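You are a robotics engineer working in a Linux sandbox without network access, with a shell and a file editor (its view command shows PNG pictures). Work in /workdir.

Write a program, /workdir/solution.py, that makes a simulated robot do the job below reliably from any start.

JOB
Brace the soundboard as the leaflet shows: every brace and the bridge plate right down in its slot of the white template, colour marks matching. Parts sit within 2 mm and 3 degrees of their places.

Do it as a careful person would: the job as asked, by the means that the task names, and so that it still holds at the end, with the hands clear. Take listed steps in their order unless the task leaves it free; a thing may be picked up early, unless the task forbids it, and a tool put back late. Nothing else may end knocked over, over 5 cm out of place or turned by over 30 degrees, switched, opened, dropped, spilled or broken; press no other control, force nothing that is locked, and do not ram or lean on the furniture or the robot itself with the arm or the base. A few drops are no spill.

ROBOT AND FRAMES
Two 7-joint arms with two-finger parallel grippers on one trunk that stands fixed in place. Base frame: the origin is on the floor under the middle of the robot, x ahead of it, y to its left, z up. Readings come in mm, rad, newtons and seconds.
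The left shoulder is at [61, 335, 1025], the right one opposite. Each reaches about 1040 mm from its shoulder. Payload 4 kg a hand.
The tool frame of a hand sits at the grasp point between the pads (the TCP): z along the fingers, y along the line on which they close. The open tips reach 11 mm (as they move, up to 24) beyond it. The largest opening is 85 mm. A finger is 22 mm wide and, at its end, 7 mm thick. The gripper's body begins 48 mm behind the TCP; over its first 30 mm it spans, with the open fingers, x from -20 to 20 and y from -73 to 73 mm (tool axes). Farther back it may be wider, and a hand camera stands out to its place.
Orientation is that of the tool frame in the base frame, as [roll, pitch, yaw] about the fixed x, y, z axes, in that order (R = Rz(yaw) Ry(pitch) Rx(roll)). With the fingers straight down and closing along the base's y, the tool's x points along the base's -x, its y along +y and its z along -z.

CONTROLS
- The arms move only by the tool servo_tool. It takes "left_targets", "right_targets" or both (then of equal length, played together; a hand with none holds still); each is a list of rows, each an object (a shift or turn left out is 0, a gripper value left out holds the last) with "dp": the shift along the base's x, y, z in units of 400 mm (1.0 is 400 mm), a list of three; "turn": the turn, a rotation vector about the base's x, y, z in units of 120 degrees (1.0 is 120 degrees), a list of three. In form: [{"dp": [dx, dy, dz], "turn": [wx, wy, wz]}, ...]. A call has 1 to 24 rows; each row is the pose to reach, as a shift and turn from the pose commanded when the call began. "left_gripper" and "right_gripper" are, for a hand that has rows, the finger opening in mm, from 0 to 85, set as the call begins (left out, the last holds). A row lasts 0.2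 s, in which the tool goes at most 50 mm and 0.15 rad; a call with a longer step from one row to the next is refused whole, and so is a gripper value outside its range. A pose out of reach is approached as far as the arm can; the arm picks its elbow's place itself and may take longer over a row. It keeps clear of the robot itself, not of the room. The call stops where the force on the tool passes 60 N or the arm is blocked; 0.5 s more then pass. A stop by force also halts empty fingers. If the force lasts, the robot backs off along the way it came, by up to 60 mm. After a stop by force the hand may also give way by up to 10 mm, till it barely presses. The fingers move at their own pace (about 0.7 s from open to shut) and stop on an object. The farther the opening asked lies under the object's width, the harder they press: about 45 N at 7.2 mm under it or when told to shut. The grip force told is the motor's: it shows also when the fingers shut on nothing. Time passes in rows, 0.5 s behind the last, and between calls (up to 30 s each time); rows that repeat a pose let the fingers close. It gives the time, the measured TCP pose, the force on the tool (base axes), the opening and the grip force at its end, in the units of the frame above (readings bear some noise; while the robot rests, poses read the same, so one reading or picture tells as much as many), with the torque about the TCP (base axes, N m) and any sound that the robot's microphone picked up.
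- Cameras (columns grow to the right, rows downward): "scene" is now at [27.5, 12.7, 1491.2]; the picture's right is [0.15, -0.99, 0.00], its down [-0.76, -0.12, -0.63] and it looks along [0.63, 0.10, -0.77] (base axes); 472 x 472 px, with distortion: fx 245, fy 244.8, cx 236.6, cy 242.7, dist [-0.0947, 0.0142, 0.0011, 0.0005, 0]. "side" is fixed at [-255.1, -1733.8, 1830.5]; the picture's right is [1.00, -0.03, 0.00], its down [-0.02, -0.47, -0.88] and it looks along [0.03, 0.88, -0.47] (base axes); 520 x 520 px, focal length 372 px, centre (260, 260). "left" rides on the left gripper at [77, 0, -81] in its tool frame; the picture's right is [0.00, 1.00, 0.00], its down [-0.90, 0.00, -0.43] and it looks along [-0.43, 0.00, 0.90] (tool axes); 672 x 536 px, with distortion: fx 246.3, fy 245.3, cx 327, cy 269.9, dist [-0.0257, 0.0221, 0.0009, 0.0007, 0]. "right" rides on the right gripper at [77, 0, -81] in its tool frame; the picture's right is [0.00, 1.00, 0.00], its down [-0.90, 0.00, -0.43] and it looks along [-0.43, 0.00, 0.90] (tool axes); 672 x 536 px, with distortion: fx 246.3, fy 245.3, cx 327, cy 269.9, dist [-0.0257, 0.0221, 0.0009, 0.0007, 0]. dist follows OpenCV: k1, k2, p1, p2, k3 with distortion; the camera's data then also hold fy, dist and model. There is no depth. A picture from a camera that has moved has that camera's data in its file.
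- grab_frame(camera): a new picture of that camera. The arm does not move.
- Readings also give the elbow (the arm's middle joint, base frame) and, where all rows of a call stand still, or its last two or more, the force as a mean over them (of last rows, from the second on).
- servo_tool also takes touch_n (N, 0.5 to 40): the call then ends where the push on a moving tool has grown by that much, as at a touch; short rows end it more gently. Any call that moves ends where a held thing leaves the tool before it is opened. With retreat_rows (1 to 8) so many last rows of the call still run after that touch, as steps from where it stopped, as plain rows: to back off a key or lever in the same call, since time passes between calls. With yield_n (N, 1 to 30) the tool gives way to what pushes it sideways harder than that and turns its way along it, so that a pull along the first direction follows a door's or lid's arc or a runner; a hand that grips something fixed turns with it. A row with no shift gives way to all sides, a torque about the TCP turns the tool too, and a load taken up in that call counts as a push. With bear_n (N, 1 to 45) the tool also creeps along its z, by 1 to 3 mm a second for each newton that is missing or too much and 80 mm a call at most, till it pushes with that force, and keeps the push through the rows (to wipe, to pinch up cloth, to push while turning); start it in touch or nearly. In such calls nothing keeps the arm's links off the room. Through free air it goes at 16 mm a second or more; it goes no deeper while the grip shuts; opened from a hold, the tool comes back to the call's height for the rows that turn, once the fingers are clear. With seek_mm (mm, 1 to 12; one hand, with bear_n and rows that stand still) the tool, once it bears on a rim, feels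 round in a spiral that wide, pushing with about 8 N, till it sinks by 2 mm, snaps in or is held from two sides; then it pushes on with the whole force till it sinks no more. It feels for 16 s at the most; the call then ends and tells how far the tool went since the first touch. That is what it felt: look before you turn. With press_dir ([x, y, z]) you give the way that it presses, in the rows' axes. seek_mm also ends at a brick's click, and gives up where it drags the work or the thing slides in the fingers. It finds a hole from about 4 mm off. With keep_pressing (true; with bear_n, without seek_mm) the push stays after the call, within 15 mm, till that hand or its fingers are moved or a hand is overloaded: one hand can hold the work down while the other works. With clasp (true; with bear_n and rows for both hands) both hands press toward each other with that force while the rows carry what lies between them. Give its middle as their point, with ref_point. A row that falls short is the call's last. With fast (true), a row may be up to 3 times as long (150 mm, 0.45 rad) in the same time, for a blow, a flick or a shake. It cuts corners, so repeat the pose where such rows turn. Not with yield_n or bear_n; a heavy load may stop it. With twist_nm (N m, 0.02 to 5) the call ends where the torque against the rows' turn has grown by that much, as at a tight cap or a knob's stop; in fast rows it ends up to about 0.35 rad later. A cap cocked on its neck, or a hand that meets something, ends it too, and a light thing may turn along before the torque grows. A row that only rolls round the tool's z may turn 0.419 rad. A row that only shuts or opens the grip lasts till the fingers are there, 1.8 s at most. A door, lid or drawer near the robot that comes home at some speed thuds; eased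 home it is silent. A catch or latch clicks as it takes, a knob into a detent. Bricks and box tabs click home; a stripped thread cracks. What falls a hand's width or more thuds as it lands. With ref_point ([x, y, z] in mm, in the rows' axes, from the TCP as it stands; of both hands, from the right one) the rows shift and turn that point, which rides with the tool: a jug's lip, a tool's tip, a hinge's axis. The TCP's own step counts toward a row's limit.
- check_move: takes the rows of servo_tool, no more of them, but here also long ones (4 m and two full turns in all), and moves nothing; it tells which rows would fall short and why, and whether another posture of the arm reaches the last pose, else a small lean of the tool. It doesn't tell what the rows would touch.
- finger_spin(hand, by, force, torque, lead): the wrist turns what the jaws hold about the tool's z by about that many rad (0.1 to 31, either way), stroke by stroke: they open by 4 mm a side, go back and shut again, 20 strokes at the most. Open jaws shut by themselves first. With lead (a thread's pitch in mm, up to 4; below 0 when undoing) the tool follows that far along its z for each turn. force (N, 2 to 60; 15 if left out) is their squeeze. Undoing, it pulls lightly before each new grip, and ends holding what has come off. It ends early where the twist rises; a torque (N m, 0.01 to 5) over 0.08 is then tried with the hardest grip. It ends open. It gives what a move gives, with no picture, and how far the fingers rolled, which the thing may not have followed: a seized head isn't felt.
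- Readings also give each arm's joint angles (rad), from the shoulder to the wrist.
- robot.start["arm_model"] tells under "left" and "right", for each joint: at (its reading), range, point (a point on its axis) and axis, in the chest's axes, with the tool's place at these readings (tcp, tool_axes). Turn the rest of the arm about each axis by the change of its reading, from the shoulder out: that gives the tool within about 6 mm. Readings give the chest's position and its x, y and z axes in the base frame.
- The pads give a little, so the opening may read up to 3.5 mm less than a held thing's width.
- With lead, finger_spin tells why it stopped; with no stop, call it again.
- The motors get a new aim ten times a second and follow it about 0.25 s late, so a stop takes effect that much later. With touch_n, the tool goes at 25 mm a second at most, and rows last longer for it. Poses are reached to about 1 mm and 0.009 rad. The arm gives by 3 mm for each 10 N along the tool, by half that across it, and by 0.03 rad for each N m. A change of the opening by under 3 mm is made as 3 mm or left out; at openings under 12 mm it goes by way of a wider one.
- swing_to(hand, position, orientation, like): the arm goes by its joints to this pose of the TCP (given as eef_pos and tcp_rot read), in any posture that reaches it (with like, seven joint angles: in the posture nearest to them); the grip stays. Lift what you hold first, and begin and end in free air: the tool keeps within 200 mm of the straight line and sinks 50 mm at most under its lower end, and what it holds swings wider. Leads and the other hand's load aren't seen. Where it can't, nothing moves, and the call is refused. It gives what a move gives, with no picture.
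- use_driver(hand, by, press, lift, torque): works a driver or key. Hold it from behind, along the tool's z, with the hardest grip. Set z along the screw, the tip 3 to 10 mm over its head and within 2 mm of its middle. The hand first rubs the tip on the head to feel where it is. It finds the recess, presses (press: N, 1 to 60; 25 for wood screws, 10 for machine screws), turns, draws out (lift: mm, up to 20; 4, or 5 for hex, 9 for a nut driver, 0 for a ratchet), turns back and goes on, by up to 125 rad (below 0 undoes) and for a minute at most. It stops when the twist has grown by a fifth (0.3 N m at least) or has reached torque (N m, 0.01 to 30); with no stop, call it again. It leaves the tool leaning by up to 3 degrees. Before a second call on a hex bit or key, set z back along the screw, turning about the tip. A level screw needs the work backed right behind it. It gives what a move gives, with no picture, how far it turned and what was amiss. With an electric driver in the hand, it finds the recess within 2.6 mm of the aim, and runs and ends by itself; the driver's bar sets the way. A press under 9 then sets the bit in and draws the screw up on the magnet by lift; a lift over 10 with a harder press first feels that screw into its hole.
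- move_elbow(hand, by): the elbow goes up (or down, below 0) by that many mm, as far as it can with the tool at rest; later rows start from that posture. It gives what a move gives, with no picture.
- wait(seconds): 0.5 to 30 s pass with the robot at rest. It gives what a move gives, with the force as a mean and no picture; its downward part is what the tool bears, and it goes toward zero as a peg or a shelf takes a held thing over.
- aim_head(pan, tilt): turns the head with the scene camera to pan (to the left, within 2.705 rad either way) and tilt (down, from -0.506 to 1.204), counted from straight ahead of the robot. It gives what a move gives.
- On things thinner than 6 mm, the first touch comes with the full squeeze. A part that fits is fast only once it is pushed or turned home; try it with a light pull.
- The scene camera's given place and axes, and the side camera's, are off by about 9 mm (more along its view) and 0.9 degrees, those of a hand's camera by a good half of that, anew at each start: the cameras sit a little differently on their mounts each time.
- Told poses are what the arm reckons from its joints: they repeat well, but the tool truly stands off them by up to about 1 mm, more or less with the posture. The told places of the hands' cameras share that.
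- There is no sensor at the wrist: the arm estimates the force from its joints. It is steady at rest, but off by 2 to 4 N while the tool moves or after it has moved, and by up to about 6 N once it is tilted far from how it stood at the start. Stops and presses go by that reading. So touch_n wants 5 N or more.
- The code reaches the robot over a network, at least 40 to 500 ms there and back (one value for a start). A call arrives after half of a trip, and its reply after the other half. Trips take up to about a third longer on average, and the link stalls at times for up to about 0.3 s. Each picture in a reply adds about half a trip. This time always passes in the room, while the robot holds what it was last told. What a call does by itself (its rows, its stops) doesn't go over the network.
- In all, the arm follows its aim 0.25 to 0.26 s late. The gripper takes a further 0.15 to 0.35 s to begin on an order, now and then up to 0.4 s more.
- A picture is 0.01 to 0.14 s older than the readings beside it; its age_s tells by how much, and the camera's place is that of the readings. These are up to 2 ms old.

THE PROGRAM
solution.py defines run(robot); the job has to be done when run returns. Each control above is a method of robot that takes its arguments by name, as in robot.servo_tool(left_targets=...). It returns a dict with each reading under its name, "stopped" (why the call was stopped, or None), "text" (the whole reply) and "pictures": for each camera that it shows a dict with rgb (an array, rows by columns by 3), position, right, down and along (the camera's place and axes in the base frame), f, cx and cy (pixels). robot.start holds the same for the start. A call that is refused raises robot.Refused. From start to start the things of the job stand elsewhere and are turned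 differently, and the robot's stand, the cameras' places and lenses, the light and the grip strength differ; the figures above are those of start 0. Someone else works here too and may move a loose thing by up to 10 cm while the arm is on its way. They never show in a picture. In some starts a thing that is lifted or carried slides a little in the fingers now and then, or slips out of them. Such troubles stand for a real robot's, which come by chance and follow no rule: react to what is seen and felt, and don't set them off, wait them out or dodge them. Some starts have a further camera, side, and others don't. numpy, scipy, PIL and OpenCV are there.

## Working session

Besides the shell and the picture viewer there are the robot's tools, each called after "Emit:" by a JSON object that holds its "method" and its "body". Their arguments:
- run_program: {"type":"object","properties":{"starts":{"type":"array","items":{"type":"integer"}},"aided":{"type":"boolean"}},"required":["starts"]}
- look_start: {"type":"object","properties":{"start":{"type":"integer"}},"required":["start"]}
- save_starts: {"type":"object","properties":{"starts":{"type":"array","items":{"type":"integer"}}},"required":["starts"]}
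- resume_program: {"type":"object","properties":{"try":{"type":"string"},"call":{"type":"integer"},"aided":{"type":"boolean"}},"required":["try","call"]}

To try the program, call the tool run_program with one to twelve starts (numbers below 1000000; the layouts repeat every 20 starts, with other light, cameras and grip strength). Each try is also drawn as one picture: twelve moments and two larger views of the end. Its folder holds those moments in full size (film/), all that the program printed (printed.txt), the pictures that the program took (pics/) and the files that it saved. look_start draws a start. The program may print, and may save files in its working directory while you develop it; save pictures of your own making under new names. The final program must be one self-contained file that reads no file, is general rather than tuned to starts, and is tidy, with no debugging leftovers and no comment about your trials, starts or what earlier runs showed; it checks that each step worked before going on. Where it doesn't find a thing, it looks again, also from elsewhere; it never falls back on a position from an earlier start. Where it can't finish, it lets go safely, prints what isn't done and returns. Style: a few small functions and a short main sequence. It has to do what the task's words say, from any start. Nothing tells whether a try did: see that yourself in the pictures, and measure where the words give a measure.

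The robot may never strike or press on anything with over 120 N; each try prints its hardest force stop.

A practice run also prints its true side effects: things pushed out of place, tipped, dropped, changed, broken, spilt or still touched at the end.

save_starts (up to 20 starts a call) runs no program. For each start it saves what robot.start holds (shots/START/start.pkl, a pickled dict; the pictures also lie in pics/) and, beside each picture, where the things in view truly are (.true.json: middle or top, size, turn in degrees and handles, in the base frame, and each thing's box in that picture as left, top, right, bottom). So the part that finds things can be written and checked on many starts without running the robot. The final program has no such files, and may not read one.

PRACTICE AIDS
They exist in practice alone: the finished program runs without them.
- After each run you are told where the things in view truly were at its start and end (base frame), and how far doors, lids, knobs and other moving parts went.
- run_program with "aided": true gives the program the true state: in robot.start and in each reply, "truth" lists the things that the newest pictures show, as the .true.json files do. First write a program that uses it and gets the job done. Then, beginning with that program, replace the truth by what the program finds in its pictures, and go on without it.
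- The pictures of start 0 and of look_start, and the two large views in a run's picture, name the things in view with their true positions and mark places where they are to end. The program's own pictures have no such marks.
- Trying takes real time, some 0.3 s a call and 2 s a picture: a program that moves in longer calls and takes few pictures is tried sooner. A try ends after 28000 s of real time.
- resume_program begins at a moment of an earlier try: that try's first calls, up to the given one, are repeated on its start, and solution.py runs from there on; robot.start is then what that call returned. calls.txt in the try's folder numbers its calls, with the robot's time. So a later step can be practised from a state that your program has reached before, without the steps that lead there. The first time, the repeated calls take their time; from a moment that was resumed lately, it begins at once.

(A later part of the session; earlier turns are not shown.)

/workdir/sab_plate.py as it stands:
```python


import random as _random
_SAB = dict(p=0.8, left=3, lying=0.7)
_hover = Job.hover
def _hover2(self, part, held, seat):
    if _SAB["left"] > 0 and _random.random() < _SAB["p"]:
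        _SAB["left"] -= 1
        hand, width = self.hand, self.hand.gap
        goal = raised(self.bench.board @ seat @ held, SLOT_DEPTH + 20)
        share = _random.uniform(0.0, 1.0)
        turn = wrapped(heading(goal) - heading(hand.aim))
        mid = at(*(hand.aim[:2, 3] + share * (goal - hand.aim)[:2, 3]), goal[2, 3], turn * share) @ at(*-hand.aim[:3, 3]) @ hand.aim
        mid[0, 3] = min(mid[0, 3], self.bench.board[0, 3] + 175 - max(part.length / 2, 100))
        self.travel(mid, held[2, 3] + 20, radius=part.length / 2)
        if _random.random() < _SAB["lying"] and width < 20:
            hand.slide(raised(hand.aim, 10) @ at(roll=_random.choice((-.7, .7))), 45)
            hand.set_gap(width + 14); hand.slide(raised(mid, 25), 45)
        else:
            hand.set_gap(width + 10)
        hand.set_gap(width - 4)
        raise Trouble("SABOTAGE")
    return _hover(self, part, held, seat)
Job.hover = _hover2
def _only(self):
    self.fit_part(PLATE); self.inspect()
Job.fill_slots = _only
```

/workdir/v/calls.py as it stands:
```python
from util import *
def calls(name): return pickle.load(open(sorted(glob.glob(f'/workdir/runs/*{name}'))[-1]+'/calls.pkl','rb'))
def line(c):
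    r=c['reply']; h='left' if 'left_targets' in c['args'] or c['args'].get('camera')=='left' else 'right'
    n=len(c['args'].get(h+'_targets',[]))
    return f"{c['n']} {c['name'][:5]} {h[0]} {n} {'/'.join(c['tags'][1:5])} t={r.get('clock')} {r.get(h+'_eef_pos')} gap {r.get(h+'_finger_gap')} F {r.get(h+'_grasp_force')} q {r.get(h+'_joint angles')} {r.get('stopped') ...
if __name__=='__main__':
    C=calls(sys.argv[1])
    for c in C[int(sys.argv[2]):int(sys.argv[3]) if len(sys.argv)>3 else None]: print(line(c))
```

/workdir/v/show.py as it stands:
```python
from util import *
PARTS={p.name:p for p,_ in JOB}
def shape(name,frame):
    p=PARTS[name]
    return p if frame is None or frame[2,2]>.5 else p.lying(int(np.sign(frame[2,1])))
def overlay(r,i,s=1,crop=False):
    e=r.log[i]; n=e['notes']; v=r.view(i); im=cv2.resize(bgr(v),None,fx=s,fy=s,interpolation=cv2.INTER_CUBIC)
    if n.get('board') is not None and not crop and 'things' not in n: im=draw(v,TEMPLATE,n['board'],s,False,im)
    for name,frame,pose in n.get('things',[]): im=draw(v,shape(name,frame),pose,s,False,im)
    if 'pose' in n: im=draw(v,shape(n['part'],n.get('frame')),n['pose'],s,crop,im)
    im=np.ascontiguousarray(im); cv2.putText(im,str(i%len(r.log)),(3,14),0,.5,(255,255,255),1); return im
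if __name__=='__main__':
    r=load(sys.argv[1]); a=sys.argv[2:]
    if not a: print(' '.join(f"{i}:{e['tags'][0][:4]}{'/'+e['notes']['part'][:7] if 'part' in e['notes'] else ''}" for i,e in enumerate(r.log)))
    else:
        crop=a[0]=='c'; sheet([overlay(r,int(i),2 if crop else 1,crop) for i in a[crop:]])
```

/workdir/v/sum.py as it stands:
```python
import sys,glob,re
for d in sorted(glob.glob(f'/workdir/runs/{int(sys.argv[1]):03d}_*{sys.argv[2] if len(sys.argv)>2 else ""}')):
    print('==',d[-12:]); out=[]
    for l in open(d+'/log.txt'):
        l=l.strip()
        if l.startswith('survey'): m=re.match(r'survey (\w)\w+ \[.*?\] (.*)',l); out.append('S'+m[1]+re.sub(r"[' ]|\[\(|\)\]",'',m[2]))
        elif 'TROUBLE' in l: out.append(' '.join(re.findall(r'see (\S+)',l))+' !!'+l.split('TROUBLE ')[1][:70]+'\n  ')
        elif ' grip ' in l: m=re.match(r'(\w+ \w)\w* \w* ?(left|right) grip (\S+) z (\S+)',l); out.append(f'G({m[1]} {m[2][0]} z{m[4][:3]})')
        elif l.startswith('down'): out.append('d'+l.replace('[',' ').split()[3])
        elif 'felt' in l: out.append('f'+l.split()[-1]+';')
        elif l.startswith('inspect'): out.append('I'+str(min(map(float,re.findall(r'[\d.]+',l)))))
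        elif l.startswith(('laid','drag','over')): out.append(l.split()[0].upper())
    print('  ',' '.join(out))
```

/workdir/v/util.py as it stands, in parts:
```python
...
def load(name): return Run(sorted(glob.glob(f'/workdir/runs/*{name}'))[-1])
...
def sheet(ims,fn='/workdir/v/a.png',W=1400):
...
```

Emit:
{"method": "run_program", "body": {"starts": [133,138,121,123,125,127,130,134]}}

```text
start 133: the program ran to its end; ended at 348 s after 201 calls; force stops 0; side effects: none; picture: runs/027_start133/film.png
truly, at the start (base frame, mm): red-marked cross brace middle [375.0, 410.0, 747.0], turned 1.0 degrees; blue-marked cross brace middle [395.0, -114.0, 747.0], turned 2.0 degrees; thick upper brace middle [350.0, -160.0, 748.0], turned -8.0 degrees; long tone bar middle [323.0, 472.0, 747.0], turned 2.0 degrees; short tone bar middle [284.0, 543.0, 747.0], turned 162.0 degrees; short brace middle [579.0, 428.0, 745.0], turned -33.0 degrees; short brace middle [490.0, 530.0, 745.0], turned 32.0 degrees; short brace middle [398.0, 572.0, 745.0], turned 103.0 degrees; short brace middle [310.0, -235.0, 745.0], turned -26.0 degrees; short brace middle [245.0, -258.0, 745.0], turned 4.0 degrees; short brace middle [450.0, -227.0, 745.0], turned 20.0 degrees; rosewood bridge plate middle [538.0, -248.0, 759.0], turned -3.0 degrees; spruce soundboard middle [402.0, 141.0, 754.0], turned -90.0 degrees; wing nut middle [407.0, 772.0, 759.0], turned -48.0 degrees; wing nut middle [452.0, 772.0, 759.0], turned -48.0 degrees; brass locating pin middle [500.0, 802.0, 766.0], turned -90.0 degrees
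truly, at the end (base frame, mm): red-marked cross brace middle [375.0, 410.0, 747.0], turned 1.0 degrees; blue-marked cross brace middle [395.0, -114.0, 747.0], turned 2.0 degrees; thick upper brace middle [350.0, -160.0, 748.0], turned -8.0 degrees; long tone bar middle [323.0, 472.0, 747.0], turned 2.0 degrees; short tone bar middle [284.0, 543.0, 747.0], turned 162.0 degrees; short brace middle [579.0, 428.0, 745.0], turned -33.0 degrees; short brace middle [490.0, 530.0, 745.0], turned 32.0 degrees; short brace middle [398.0, 572.0, 745.0], turned 103.0 degrees; short brace middle [310.0, -235.0, 745.0], turned -26.0 degrees; short brace middle [245.0, -258.0, 745.0], turned 4.0 degrees; short brace middle [450.0, -227.0, 745.0], turned 20.0 degrees; rosewood bridge plate middle [401.0, 186.0, 764.0], turned -90.0 degrees; spruce soundboard middle [402.0, 141.0, 754.0], turned -90.0 degrees; blue fret eraser middle [497.0, -580.0, 752.0], turned -97.0 degrees; brass slide middle [517.0, -665.0, 769.0], turned -90.0 degrees; red pick tin middle [597.0, -595.0, 751.0], turned -82.0 degrees
SABOTAGE
SABOTAGE

start 138: the program ran to its end; ended at 331 s after 224 calls; force stops 0; side effects: none; picture: runs/027_start138/film.png
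truly, at the start (base frame, mm): red-marked cross brace middle [508.0, 235.0, 747.0], turned 3.0 degrees; blue-marked cross brace middle [558.0, -258.0, 747.0], turned -6.0 degrees; thick upper brace middle [533.0, -319.0, 748.0], turned 4.0 degrees; long tone bar middle [738.0, 348.0, 747.0], turned 67.0 degrees; short tone bar middle [533.0, 452.0, 747.0], turned -100.0 degrees; short brace middle [571.0, 328.0, 745.0], turned 21.0 degrees; short brace middle [652.0, 336.0, 745.0], turned 34.0 degrees; short brace middle [514.0, 293.0, 745.0], turned 9.0 degrees; short brace middle [474.0, -412.0, 745.0], turned -18.0 degrees; short brace middle [408.0, -424.0, 745.0], turned 97.0 degrees; short brace middle [591.0, -427.0, 745.0], turned -29.0 degrees; rosewood bridge plate middle [708.0, -377.0, 759.0], turned -14.0 degrees; spruce soundboard middle [552.0, -9.0, 754.0], turned -90.0 degrees; wing nut middle [557.0, 622.0, 759.0], turned -48.0 degrees; wing nut middle [602.0, 622.0, 759.0], turned -48.0 degrees; brass locating pin middle [650.0, 652.0, 766.0], turned -90.0 degrees
truly, at the end (base frame, mm): red-marked cross brace middle [508.0, 235.0, 747.0], turned 3.0 degrees; blue-marked cross brace middle [555.0, -259.0, 747.0], turned 2.0 degrees; thick upper brace middle [531.0, -307.0, 748.0], turned 10.0 degrees; long tone bar middle [738.0, 348.0, 747.0], turned 67.0 degrees; short tone bar middle [533.0, 452.0, 747.0], turned -100.0 degrees; short brace middle [571.0, 328.0, 745.0], turned 21.0 degrees; short brace middle [652.0, 336.0, 745.0], turned 34.0 degrees; short brace middle [514.0, 293.0, 745.0], turned 9.0 degrees; short brace middle [474.0, -412.0, 745.0], turned -18.0 degrees; short brace middle [408.0, -424.0, 745.0], turned 97.0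 degrees; short brace middle [591.0, -427.0, 745.0], turned -29.0 degrees; rosewood bridge plate middle [648.0, -293.0, 746.0], turned -61.0 degrees; wing nut middle [557.0, 622.0, 759.0], turned -48.0 degrees; wing nut middle [557.0, 680.0, 759.0], turned -70.0 degrees; wing nut middle [602.0, 622.0, 759.0], turned -48.0 degrees; wing nut middle [602.0, 680.0, 759.0], turned -70.0 degrees
SABOTAGE
the bridge plate is not between the fingers
there is no room to grip the bridge plate
there is no room to grip the bridge plate
there is no room to grip the bridge plate
there is no room to grip the bridge plate
there is no room to grip the bridge plate
there is no room to grip the bridge plate
there is no room to grip the bridge plate
there is no room to grip the bridge plate
there is no room to grip the bridge plate
there is no room to grip the bridge plate
there is no room to grip the bridge plate
Stopped, as no try was left. Not in place: bridge plate, red cross brace, blue cross brace, thick upper brace, long tone bar, short tone bar, short brace, short brace, short brace, short brace, short brace, short brace.

start 121: the program ran to its end; ended at 173 s after 104 calls; force stops 0; side effects: none; picture: runs/027_start121/film.png
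truly, at the start (base frame, mm): red-marked cross brace middle [488.0, 330.0, 747.0], turned 4.0 degrees; blue-marked cross brace middle [444.0, -172.0, 747.0], turned -7.0 degrees; thick upper brace middle [397.0, -218.0, 748.0], turned 1.0 degrees; long tone bar middle [406.0, 384.0, 747.0], turned 10.0 degrees; short tone bar middle [357.0, 471.0, 747.0], turned -34.0 degrees; short brace middle [588.0, 389.0, 745.0], turned -128.0 degrees; short brace middle [541.0, 439.0, 745.0], turned 20.0 degrees; short brace middle [475.0, 445.0, 745.0], turned 48.0 degrees; short brace middle [389.0, -252.0, 745.0], turned -18.0 degrees; short brace middle [378.0, -324.0, 745.0], turned -20.0 degrees; short brace middle [505.0, -303.0, 745.0], turned 21.0 degrees; rosewood bridge plate middle [626.0, -268.0, 759.0], turned -2.0 degrees; spruce soundboard middle [452.0, 91.0, 754.0], turned -90.0 degrees; leaflet middle [749.0, 82.0, 873.0], turned -89.0 degrees
truly, at the end (base frame, mm): red-marked cross brace middle [488.0, 330.0, 747.0], turned 4.0 degrees; blue-marked cross brace middle [444.0, -172.0, 747.0], turned -7.0 degrees; thick upper brace middle [397.0, -218.0, 748.0], turned 1.0 degrees; long tone bar middle [406.0, 384.0, 747.0], turned 10.0 degrees; short tone bar middle [357.0, 471.0, 747.0], turned -34.0 degrees; short brace middle [588.0, 389.0, 745.0], turned -128.0 degrees; short brace middle [541.0, 439.0, 745.0], turned 20.0 degrees; short brace middle [475.0, 445.0, 745.0], turned 48.0 degrees; short brace middle [389.0, -252.0, 745.0], turned -18.0 degrees; short brace middle [378.0, -324.0, 745.0], turned -20.0 degrees; short brace middle [505.0, -303.0, 745.0], turned 21.0 degrees; rosewood bridge plate middle [626.0, -268.0, 759.0], turned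 -2.0 degrees; blue fret eraser middle [547.0, -630.0, 752.0], turned -97.0 degrees; wing nut middle [457.0, 722.0, 759.0], turned -48.0 degrees; wing nut middle [502.0, 722.0, 759.0], turned -48.0 degrees; brass slide middle [567.0, -715.0, 769.0], turned -90.0 degrees
the left arm stopped: it fell short
the left arm stopped: it fell short
the left arm stopped: it fell short
the left arm stopped: it fell short
Stopped, as no try was left. Not in place: bridge plate, red cross brace, blue cross brace, thick upper brace, long tone bar, short tone bar, short brace, short brace, short brace, short brace, short brace, short brace.

start 123: the program ran to its end; ended at 213 s after 115 calls; force stops 0; side effects: none; picture: runs/027_start123/film.png
truly, at the start (base frame, mm): red-marked cross brace middle [411.0, 359.0, 747.0], turned 3.0 degrees; blue-marked cross brace middle [429.0, -166.0, 747.0], turned -4.0 degrees; thick upper brace middle [424.0, -222.0, 748.0], turned -8.0 degrees; long tone bar middle [661.0, 476.0, 747.0], turned -161.0 degrees; short tone bar middle [335.0, 460.0, 747.0], turned 111.0 degrees; short brace middle [631.0, 330.0, 745.0], turned -1.0 degrees; short brace middle [413.0, 472.0, 745.0], turned -28.0 degrees; short brace middle [594.0, 408.0, 745.0], turned -26.0 degrees; short brace middle [422.0, -319.0, 745.0], turned 2.0 degrees; short brace middle [323.0, -301.0, 745.0], turned 141.0 degrees; short brace middle [523.0, -303.0, 745.0], turned 6.0 degrees; rosewood bridge plate middle [691.0, -257.0, 759.0], turned 36.0 degrees; spruce soundboard middle [452.0, 91.0, 754.0], turned -90.0 degrees; wing nut middle [457.0, 722.0, 759.0], turned -48.0 degrees; wing nut middle [502.0, 722.0, 759.0], turned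 -48.0 degrees; brass locating pin middle [550.0, 752.0, 766.0], turned -90.0 degrees
truly, at the end (base frame, mm): red-marked cross brace middle [411.0, 359.0, 747.0], turned 3.0 degrees; blue-marked cross brace middle [429.0, -166.0, 747.0], turned -4.0 degrees; thick upper brace middle [424.0, -222.0, 748.0], turned -8.0 degrees; long tone bar middle [661.0, 476.0, 747.0], turned -161.0 degrees; short tone bar middle [335.0, 460.0, 747.0], turned 111.0 degrees; short brace middle [631.0, 330.0, 745.0], turned -1.0 degrees; short brace middle [413.0, 472.0, 745.0], turned -28.0 degrees; short brace middle [594.0, 408.0, 745.0], turned -26.0 degrees; short brace middle [422.0, -319.0, 745.0], turned 2.0 degrees; short brace middle [323.0, -301.0, 745.0], turned 141.0 degrees; short brace middle [523.0, -303.0, 745.0], turned 6.0 degrees; rosewood bridge plate middle [453.0, 137.0, 764.0], turned -90.0 degrees; spruce soundboard middle [452.0, 91.0, 754.0], turned -90.0 degrees; wing nut middle [457.0, 722.0, 759.0], turned -48.0 degrees; wing nut middle [502.0, 722.0, 759.0], turned -48.0 degrees; wing nut middle [457.0, 780.0, 759.0], turned -70.0 degrees

start 125: the program ran to its end; ended at 263 s after 191 calls; force stops 0; side effects: none; picture: runs/027_start125/film.png
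truly, at the start (base frame, mm): red-marked cross brace middle [451.0, 368.0, 747.0], turned -2.0 degrees; blue-marked cross brace middle [417.0, -153.0, 747.0], turned 2.0 degrees; thick upper brace middle [357.0, -206.0, 748.0], turned 12.0 degrees; long tone bar middle [436.0, 545.0, 747.0], turned 161.0 degrees; short tone bar middle [321.0, 484.0, 747.0], turned 81.0 degrees; short brace middle [584.0, 435.0, 745.0], turned -21.0 degrees; short brace middle [481.0, 442.0, 745.0], turned -66.0 degrees; short brace middle [568.0, 495.0, 745.0], turned -3.0 degrees; short brace middle [356.0, -313.0, 745.0], turned -30.0 degrees; short brace middle [329.0, -254.0, 745.0], turned -177.0 degrees; short brace middle [510.0, -241.0, 745.0], turned 5.0 degrees; rosewood bridge plate middle [598.0, -293.0, 759.0], turned 5.0 degrees; spruce soundboard middle [452.0, 91.0, 754.0], turned -90.0 degrees; wing nut middle [457.0, 722.0, 759.0], turned -48.0 degrees; wing nut middle [502.0, 722.0, 759.0], turned -48.0 degrees; brass locating pin middle [550.0, 752.0, 766.0], turned -90.0 degrees
truly, at the end (base frame, mm): red-marked cross brace middle [451.0, 368.0, 747.0], turned -2.0 degrees; blue-marked cross brace middle [417.0, -153.0, 747.0], turned 2.0 degrees; thick upper brace middle [357.0, -206.0, 748.0], turned 12.0 degrees; long tone bar middle [436.0, 545.0, 747.0], turned 161.0 degrees; short tone bar middle [321.0, 484.0, 747.0], turned 81.0 degrees; short brace middle [584.0, 435.0, 745.0], turned -21.0 degrees; short brace middle [481.0, 442.0, 745.0], turned -66.0 degrees; short brace middle [568.0, 495.0, 745.0], turned -3.0 degrees; short brace middle [356.0, -313.0, 745.0], turned -30.0 degrees; short brace middle [329.0, -254.0, 745.0], turned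 -177.0 degrees; short brace middle [510.0, -241.0, 745.0], turned 5.0 degrees; rosewood bridge plate middle [452.0, 136.0, 764.0], turned -90.0 degrees; spruce soundboard middle [452.0, 91.0, 754.0], turned -90.0 degrees; wing nut middle [457.0, 722.0, 759.0], turned -48.0 degrees; wing nut middle [502.0, 722.0, 759.0], turned -48.0 degrees; wing nut middle [457.0, 780.0, 759.0], turned -70.0 degrees
SABOTAGE

start 127: the program ran to its end; ended at 235 s after 116 calls; force stops 0; side effects: none; picture: runs/027_start127/film.png
truly, at the start (base frame, mm): red-marked cross brace middle [569.0, 243.0, 747.0], turned 4.0 degrees; blue-marked cross brace middle [612.0, -254.0, 747.0], turned 3.0 degrees; thick upper brace middle [462.0, -314.0, 748.0], turned 2.0 degrees; long tone bar middle [511.0, 390.0, 747.0], turned 168.0 degrees; short tone bar middle [515.0, 330.0, 747.0], turned 161.0 degrees; short brace middle [623.0, 289.0, 745.0], turned 24.0 degrees; short brace middle [738.0, 349.0, 745.0], turned 15.0 degrees; short brace middle [674.0, 342.0, 745.0], turned -78.0 degrees; short brace middle [507.0, -356.0, 745.0], turned -12.0 degrees; short brace middle [397.0, -358.0, 745.0], turned -51.0 degrees; short brace middle [671.0, -377.0, 745.0], turned 1.0 degrees; rosewood bridge plate middle [770.0, -369.0, 759.0], turned -7.0 degrees; spruce soundboard middle [552.0, -9.0, 754.0], turned -90.0 degrees; wing nut middle [557.0, 622.0, 759.0], turned -48.0 degrees; wing nut middle [602.0, 622.0, 759.0], turned -48.0 degrees; brass locating pin middle [650.0, 652.0, 766.0], turned -90.0 degrees
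truly, at the end (base frame, mm): red-marked cross brace middle [569.0, 243.0, 747.0], turned 4.0 degrees; blue-marked cross brace middle [612.0, -254.0, 747.0], turned 3.0 degrees; thick upper brace middle [462.0, -314.0, 748.0], turned 2.0 degrees; long tone bar middle [511.0, 390.0, 747.0], turned 168.0 degrees; short tone bar middle [515.0, 330.0, 747.0], turned 161.0 degrees; short brace middle [623.0, 289.0, 745.0], turned 24.0 degrees; short brace middle [738.0, 349.0, 745.0], turned 15.0 degrees; short brace middle [674.0, 342.0, 745.0], turned -78.0 degrees; rosewood bridge plate middle [551.0, 36.0, 764.0], turned -90.0 degrees; spruce soundboard middle [552.0, -9.0, 754.0], turned -90.0 degrees; wing nut middle [557.0, 622.0, 759.0], turned -48.0 degrees; wing nut middle [557.0, 680.0, 759.0], turned -70.0 degrees; wing nut middle [602.0, 622.0, 759.0], turned -48.0 degrees; wing nut middle [602.0, 680.0, 759.0], turned -70.0 degrees; wing nut middle [557.0, 738.0, 759.0], turned -55.0 degrees; wing nut board middle [602.0, 680.0, 750.0], turned -90.0 degrees

start 130: the program ran to its end; ended at 182 s after 118 calls; force stops 0; side effects: none; picture: runs/027_start130/film.png
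truly, at the start (base frame, mm): red-marked cross brace middle [708.0, 355.0, 747.0], turned -2.0 degrees; blue-marked cross brace middle [595.0, -142.0, 747.0], turned -1.0 degrees; thick upper brace middle [539.0, -223.0, 748.0], turned -1.0 degrees; long tone bar middle [539.0, 539.0, 747.0], turned -59.0 degrees; short tone bar middle [526.0, 423.0, 747.0], turned -10.0 degrees; short brace middle [638.0, 454.0, 745.0], turned -2.0 degrees; short brace middle [691.0, 472.0, 745.0], turned 90.0 degrees; short brace middle [726.0, 397.0, 745.0], turned 29.0 degrees; short brace middle [482.0, -268.0, 745.0], turned -3.0 degrees; short brace middle [443.0, -311.0, 745.0], turned 159.0 degrees; short brace middle [481.0, -180.0, 745.0], turned -21.0 degrees; rosewood bridge plate middle [840.0, -249.0, 759.0], turned -29.0 degrees; spruce soundboard middle [602.0, 91.0, 754.0], turned -90.0 degrees
truly, at the end (base frame, mm): red-marked cross brace middle [708.0, 355.0, 747.0], turned -2.0 degrees; blue-marked cross brace middle [595.0, -142.0, 747.0], turned -1.0 degrees; thick upper brace middle [539.0, -223.0, 748.0], turned -1.0 degrees; long tone bar middle [539.0, 539.0, 747.0], turned -59.0 degrees; short tone bar middle [526.0, 423.0, 747.0], turned -10.0 degrees; short brace middle [638.0, 454.0, 745.0], turned -2.0 degrees; short brace middle [691.0, 472.0, 745.0], turned 90.0 degrees; short brace middle [726.0, 397.0, 745.0], turned 29.0 degrees; short brace middle [482.0, -268.0, 745.0], turned -3.0 degrees; short brace middle [443.0, -311.0, 745.0], turned 159.0 degrees; short brace middle [481.0, -180.0, 745.0], turned -21.0 degrees; rosewood bridge plate middle [602.0, 136.0, 764.0], turned -90.0 degrees; spruce soundboard middle [602.0, 91.0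, 754.0], turned -90.0 degrees; wing nut middle [607.0, 722.0, 759.0], turned -48.0 degrees; leaflet middle [912.0, 97.0, 873.0], turned -78.0 degrees; wing nut middle [652.0, 722.0, 759.0], turned -48.0 degrees

start 134: the program ran to its end; ended at 184 s after 116 calls; force stops 0; side effects: none; picture: runs/027_start134/film.png
truly, at the start (base frame, mm): red-marked cross brace middle [519.0, 347.0, 747.0], turned -10.0 degrees; blue-marked cross brace middle [573.0, -146.0, 747.0], turned 4.0 degrees; thick upper brace middle [485.0, -208.0, 748.0], turned 9.0 degrees; long tone bar middle [509.0, 413.0, 747.0], turned -1.0 degrees; short tone bar middle [463.0, 525.0, 747.0], turned 99.0 degrees; short brace middle [723.0, 385.0, 745.0], turned -2.0 degrees; short brace middle [681.0, 480.0, 745.0], turned -156.0 degrees; short brace middle [547.0, 528.0, 745.0], turned 139.0 degrees; short brace middle [565.0, -318.0, 745.0], turned 24.0 degrees; short brace middle [476.0, -316.0, 745.0], turned 78.0 degrees; short brace middle [509.0, -270.0, 745.0], turned 2.0 degrees; rosewood bridge plate middle [667.0, -250.0, 759.0], turned -27.0 degrees; spruce soundboard middle [552.0, 91.0, 754.0], turned -90.0 degrees; wing nut middle [557.0, 722.0, 759.0], turned -48.0 degrees; wing nut middle [602.0, 722.0, 759.0], turned -48.0 degrees
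truly, at the end (base frame, mm): red-marked cross brace middle [519.0, 347.0, 747.0], turned -10.0 degrees; blue-marked cross brace middle [573.0, -146.0, 747.0], turned 4.0 degrees; thick upper brace middle [485.0, -208.0, 748.0], turned 9.0 degrees; long tone bar middle [509.0, 413.0, 747.0], turned -1.0 degrees; short tone bar middle [463.0, 525.0, 747.0], turned 99.0 degrees; short brace middle [723.0, 385.0, 745.0], turned -2.0 degrees; short brace middle [681.0, 480.0, 745.0], turned -156.0 degrees; short brace middle [547.0, 528.0, 745.0], turned 139.0 degrees; short brace middle [565.0, -318.0, 745.0], turned 24.0 degrees; short brace middle [476.0, -316.0, 745.0], turned 78.0 degrees; short brace middle [509.0, -270.0, 745.0], turned 2.0 degrees; rosewood bridge plate middle [553.0, 136.0, 764.0], turned -90.0 degrees; spruce soundboard middle [552.0, 91.0, 754.0], turned -90.0 degrees; wing nut middle [557.0, 722.0, 759.0], turned -48.0 degrees; leaflet middle [851.0, 36.0, 873.0], turned -87.0 degrees; wing nut middle [602.0, 722.0, 759.0], turned -48.0 degrees
```

```bash
cd /workdir; head -5 sab_plate.py; cd v; python - <<'E'
from calls import *
C=calls('027_start121')
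k=[i for i,c in enumerate(C) if 'let_go' in c['tags']][0]
for c in C[30:k+30]:
    if c['name'] not in('wait','grab_frame'):
        r=c['reply']; h='left' if 'left_targets' in c['args'] or c['args'].get('hand')=='left' else 'right'
        t=[l for l in r['text'].split('\n') if 'reach' in l]
        print(c['n'],c['name'][:5],h[0],len(c['args'].get(h+'_targets',[])),'/'.join(c['tags'][1:5]),r[h+'_eef_pos'],np.round(r[h+'_tcp_rot'],2),np.round(r[h+'_joint angles'],2),t[0][50:220] if t else '')
print(C[0]['reply']['left_joint angles'],C[0]['reply']['left_eef_pos'])
E
```

```text
import random as _random
_SAB = dict(p=0.8, left=3, lying=0.7)
_hover = Job.hover
31 servo r 3 play/go/travel/travel [431.0, -322.6, 1009.7] [ 3.13 -0.    1.57] [ 0.43  0.19  0.5   1.79 -0.1   1.18  1.67] 
34 servo r 3 play/go/travel/travel [481.8, -242.3, 1009.8] [3.14 0.   1.57] [ 0.52  0.33  0.43  1.6  -0.14  1.24  1.51] 
37 servo r 8 play/go/travel/park [399.5, -559.6, 1010.2] [3.14 0.   1.57] [-0.11  0.3   0.65  1.67 -0.2   1.23  2.38] 
38 swing l 0 park/use/get_ready/run [400.2, 559.8, 1009.6] [ 3.14  0.   -1.57] [ 1.72 -0.46  2.    1.67  0.44  1.29  1.76] 
39 servo l 8 play/go/travel/calibrate [452.2, 240.0, 931.5] [ 3.14 -0.   -2.54] [ 2.54 -0.62  1.94  1.85  0.64  1.14  1.71] 
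42 servo l 20 play/go/travel/calibrate [455.1, 190.3, 932.1] [3.14 0.   0.17] [ 2.84 -0.5   2.29  1.8   0.43  1.04 -0.88] 
43 servo l 11 play/go/travel/calibrate [455.8, 162.4, 931.5] [3.14 0.   1.66] [ 2.93 -0.51  2.31  1.76  0.43  1.05 -2.43] 
46 servo l 11 play/go/travel/calibrate [313.5, 69.2, 932.0] [-3.14 -0.    0.26] [ 3.   -0.59  1.81  1.97  0.65  1.11 -1.72] 
49 servo l 10 play/go/travel/calibrate [407.9, 29.8, 931.6] [ 3.14 -0.01 -0.86] [ 3.06 -0.96  1.64  1.68  0.96  1.44 -0.67] rm can: row 9 (row 9: joint 1 at its end (1 is at the shoulder); short by 14.0 mm and 0.14 rad)
51 servo l 3 play/slide/let_go/persist [408.0, 30.8, 972.4] [ 3.14 -0.01 -0.86] [ 3.05 -0.9   1.6   1.6   0.91  1.52 -0.63] 
52 servo l 2 play/go/travel/find_board [407.0, 30.1, 1030.0] [ 3.14 -0.01 -0.86] [ 3.06 -0.83  1.56  1.48  0.84  1.63 -0.57] 
53 servo l 15 play/go/travel/find_board [477.3, 54.8, 1029.9] [-3.14  0.   -2.84] [ 3.05 -0.97  1.48  1.32  1.    1.78  1.53] 
56 servo l 5 play/go/travel/calibrate [453.6, 230.2, 931.1] [-3.14  0.   -2.54] [ 2.52 -1.04  1.44  1.85  1.03  1.54  1.29] 
59 servo l 20 play/go/travel/calibrate [455.5, 178.4, 931.9] [3.14 0.01 0.26] [ 2.77 -0.59  2.09  1.78  0.56  1.11 -1.12] 
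60 servo l 10 play/go/travel/calibrate [456.8, 152.3, 931.7] [3.14 0.   1.66] [ 2.92 -0.55  2.25  1.75  0.48  1.07 -2.49] 
63 servo l 11 play/go/travel/calibrate [314.5, 59.1, 932.0] [3.14 0.   0.26] [ 3.03 -0.6   1.82  1.95  0.65  1.12 -1.73] 
66 servo l 10 play/go/travel/calibrate [385.5, 30.8, 931.9] [ 3.13 -0.   -0.58] [ 3.06 -0.94  1.62  1.73  0.94  1.43 -1.  ] rm can: row 7 (row 7: joint 1 at its end (1 is at the shoulder); short by 14.0 mm and 0.14 rad)
68 servo l 3 play/slide/let_go/persist [384.8, 31.0, 972.2] [ 3.13 -0.   -0.58] [ 3.05 -0.88  1.58  1.66  0.88  1.5  -0.96] 
69 servo l 2 play/go/travel/find_board [384.9, 30.4, 1029.4] [ 3.13 -0.   -0.58] [ 3.05 -0.82  1.52  1.53  0.82  1.62 -0.9 ] 
70 servo l 17 play/go/travel/find_board [477.9, 55.0, 1029.7] [ 3.14  0.   -2.84] [ 3.05 -0.96  1.51  1.32  0.98  1.77  1.54] 
73 servo l 5 play/go/travel/calibrate [454.2, 230.1, 931.5] [-3.14  0.   -2.54] [ 2.52 -1.02  1.46  1.84  1.01  1.52  1.3 ] 
76 servo l 20 play/go/travel/calibrate [456.6, 180.8, 932.0] [-3.14  0.    0.17] [ 2.77 -0.58  2.11  1.78  0.56  1.11 -1.02] 
77 servo l 11 play/go/travel/calibrate [457.2, 153.0, 931.8] [-3.14  0.    1.66] [ 2.94 -0.53  2.29  1.74  0.45  1.07 -2.46] 
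[1.663, -0.562, 1.819, 1.672, 0.555, 1.356, 1.635] [400.3, 560.6, 1010.3]
```

```bash
cd /workdir/v; python - <<'E'
from calls import *
C=calls('027_start121')
for c in C[:3]: print(c['name'],c['args'].get('like'),c['reply']['left_joint angles'],c['reply']['left_eef_pos'])
for s in range(20):
    S=pickle.load(open(f'/workdir/shots/{s}/start.pkl','rb'))
    print(s,np.array(S['left_joint angles']),np.array(S['left_eef_pos']).round(),np.array(S['right_joint angles']),np.array(S['right_eef_pos']).round())
print(S['arm_model']['left']['range'])
n=0
for d in sorted(glob.glob('/workdir/runs/02[4-7]*')):
    C=pickle.load(open(d+'/calls.pkl','rb'))
    for c in C:
        if c['name']=='swing_to': h=c['args']['hand']; print(d[-12:],c['n'],h[0],np.array(c['args']['like']),np.array(c['reply'][h+'_joint angles']))
E
```

```text
servo_tool None [1.663, -0.562, 1.819, 1.672, 0.555, 1.356, 1.635] [400.3, 560.6, 1010.3]
swing_to [1.997, -0.621, 1.337, 1.623, 0.606, 1.662, 2.494] [1.726, -0.461, 2.004, 1.674, 0.435, 1.29, 1.768] [400.3, 560.1, 1009.9]
servo_tool None [1.724, -0.461, 2.004, 1.674, 0.435, 1.29, 1.766] [400.1, 559.9, 1009.7]
0 [ 0.23  0.35  0.62  1.35 -0.2   1.51 -2.77] [ 500.  412. 1088.] [ 0.81  0.37 -0.01  1.32  0.    1.45  2.32] [ 376.   10. 1071.]
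1 [ 0.17  0.48  0.7   1.51 -0.32  1.27 -2.57] [510. 462. 993.] [ 0.61  0.3  -0.18  1.48  0.05  1.37  2.35] [ 374.  -40. 1056.]
2 [-0.26  0.4  -0.71  1.43  0.26  1.41  2.69] [ 489.  237. 1055.] [-0.07  0.35 -0.74  1.51  0.24  1.37  2.46] [ 435. -149. 1050.]
3 [-0.31  0.41  0.52  1.24 -0.2   1.54 -2.35] [ 445.  607. 1089.] [ 0.77  0.35 -0.04  1.41  0.01  1.38  2.34] [ 376.   -7. 1051.]
4 [ 0.55  0.51  0.92  1.51 -0.41  1.32 -2.73] [ 525.  343. 1000.] [ 0.74  0.29 -0.02  1.36  0.01  1.48  2.38] [ 375.  -29. 1090.]
5 [ 0.01  0.3   0.62  1.49 -0.18  1.41 -2.52] [ 444.  511. 1064.] [ 0.86  0.46 -0.01  1.41  0.01  1.26  2.27] [374.  43. 996.]
6 [ 0.45  0.35  0.89  1.41 -0.27  1.51 -2.71] [ 486.  397. 1088.] [ 0.74  0.33 -0.04  1.5   0.01  1.31  2.36] [ 375.  -24. 1034.]
7 [-0.87  0.67 -1.58  1.63  0.67  1.54  2.39] [ 443.  315. 1042.] [ 0.18  0.63 -0.55  1.19  0.31  1.4   2.45] [ 536.  -87. 1007.]
8 [-0.89  0.52 -1.46  1.55  0.52  1.53  2.57] [ 440.  320. 1076.] [-0.16  0.53 -0.81  1.36  0.38  1.41  2.51] [ 512. -182. 1030.]
9 [ 0.41  0.33  0.84  1.53 -0.25  1.39 -2.69] [ 475.  409. 1054.] [ 0.61  0.3  -0.17  1.57  0.05  1.28  2.36] [ 374.  -48. 1029.]
10 [ 0.41  0.31  0.87  1.44 -0.24  1.5  -2.69] [ 471.  414. 1091.] [ 0.76  0.36 -0.04  1.5   0.01  1.28  2.34] [ 376.  -12. 1020.]
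11 [ 0.64  0.44  1.44  1.54 -0.44  1.54 -2.34] [ 439.  448. 1081.] [ 0.76  0.29  0.01  1.37 -0.    1.48  2.39] [ 375.  -32. 1090.]
12 [ 0.56  0.53  1.26  1.56 -0.51  1.43 -2.4 ] [ 485.  426. 1027.] [ 0.82  0.36  0.01  1.35 -0.    1.44  2.34] [ 377.    2. 1068.]
13 [-0.16  0.1   0.47  1.92 -0.05  1.14 -2.49] [ 333.  510. 1001.] [ 0.91  0.45  0.03  1.16 -0.02  1.53  2.26] [ 372.   60. 1082.]
14 [ 0.54  0.57  1.15  1.51 -0.52  1.4  -2.5 ] [ 514.  398. 1010.] [ 0.83  0.37  0.02  1.34 -0.01  1.42  2.33] [ 377.   10. 1062.]
15 [-0.58  0.57 -0.99  1.53  0.49  1.3   2.67] [511. 318. 992.] [ 0.58  0.28 -0.21  1.45  0.06  1.42  2.35] [ 373.  -47. 1076.]
16 [ 0.27  0.54  1.01  1.49 -0.46  1.37 -2.37] [ 500.  490. 1007.] [ 0.78  0.36 -0.01  1.51  0.01  1.27  2.35] [ 377.   -9. 1015.]
17 [-0.58  0.74 -1.2   1.4   0.68  1.46  2.54] [544. 312. 999.] [ 0.48  0.41 -0.16  1.34  0.06  1.4   2.5 ] [ 455.  -66. 1048.]
18 [-0.69  0.48 -1.21  1.57  0.46  1.4   2.58] [ 461.  288. 1041.] [-0.03  0.34 -0.7   1.42  0.22  1.46  2.47] [ 438. -140. 1079.]
19 [ 0.49  0.58  1.02  1.43 -0.49  1.4  -2.6 ] [ 539.  383. 1011.] [ 0.16  0.64 -0.57  1.24  0.34  1.35  2.43] [536. -90. 987.]
[[-3.05433, 3.05433], [-2.19911, 2.19911], [-3.05433, 3.05433], [0.03491, 2.53073], [-3.05433, 3.05433], [-2.04204, 2.04204], [-3.05433, 3.05433]]
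/024_start42 444 r [ 0.08  0.39 -0.61  1.49  0.22  1.34  2.44] [-0.59  0.28  0.    1.65  0.    1.22  2.17]
026_start124 482 l [ 0.47  0.44  0.9   1.62 -0.35  1.26 -2.65] [ 0.24  1.04  1.99  1.68 -0.97  1.87 -3.06]
026_start126 709 r [ 0.27  0.38 -0.41  1.35  0.15  1.44  2.46] [-0.5   0.28  0.12  1.65 -0.03  1.22  2.2 ]
026_start129 435 r [ 0.38  0.49 -0.36  1.42  0.18  1.26  2.38] [-0.32  0.28  0.37  1.66 -0.11  1.22  2.29]
027_start121 2 l [ 2.   -0.62  1.34  1.62  0.61  1.66  2.49] [ 1.73 -0.46  2.    1.67  0.43  1.29  1.77]
027_start121 24 l [ 2.   -0.62  1.34  1.62  0.61  1.66  2.49] [ 1.72 -0.46  2.    1.67  0.44  1.29  1.77]
027_start121 38 l [ 2.   -0.62  1.34  1.62  0.61  1.66  2.49] [ 1.72 -0.46  2.    1.67  0.44  1.29  1.76]
027_start121 104 l [ 2.   -0.62  1.34  1.62  0.61  1.66  2.49] [ 1.72 -0.46  2.    1.68  0.43  1.29  1.77]
```

```bash
cd /workdir/v; python sum.py 27 | cut -c1-700; python - <<'E'
from show import *
r=load('027_start138')
def mid(im): return im[120:450,150:500]
sheet([mid(overlay(r,i)) for i in (25,26,27,28,31,34,37,40)])
E
```

```text
== 027_start121
   Sr6  !!the left arm stopped: it fell short
    !!the left arm stopped: it fell short
    !!the left arm stopped: it fell short
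    !!the left arm stopped: it fell short
  
== 027_start123
   Sr6 Sl6 G(bridge p r z756) f-0.62; I1.0
== 027_start125
   Sr6 Sl6 G(bridge p r z757)  !!SABOTAGE
   Srbridge,533,-78,767 Srbridge,528,-85,767 G(bridge p r z767) LAID G(bridge p r z739) f-0.22; I1.0
== 027_start127
   Sr6 Sl6 G(bridge p r z757) f-0.33; I0.96
== 027_start130
   Sr6 Sl6 G(bridge p r z757) f-0.33; I0.64
== 027_start133
   Sr6 Sl6 G(bridge p r z757)  !!SABOTAGE
   Slbridge,426,107,767 Slbridge,426,107,767 G(bridge p l z767)  !!SABOTAGE
   Slbridge,410,155,767 Slbridge,410,155,767 G(bridge p l z767) f-0.33; I1.0
== 027_start134
   Sr6 Sl6 G(bridge p r z756) f-0.27; I1.0
== 027_start138
   Sr6 Sl6 G(bridge p r z756)  !!SABOTAGE
   Srbridge,650,-310,743 Srbridge,651,-310,744 0.90 0.88 !!the bridge plate is not between the fingers
   Srbridge,648,-311,744 Srbridge,649,-311,743 DRAG Srbridge,647,-294,742 Srbridge,647,-294,743  !!there is no room to grip the bridge plate
    !!there is no room to grip the bridge plate
    !!there is no room to grip the bridge plate
    !!there is no room to grip the bridge plate
    !!there is no room to grip the bridge plate
    !!there is no room to grip the bridge plate
    !!there is no room to grip the bridge plate
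    !!there is no room to grip the bridge plate
    !!there is no room to grip the bridge plate
    !!there is no room to grip the bridge plate
    !!there is no room to grip the bridge plate
  
```

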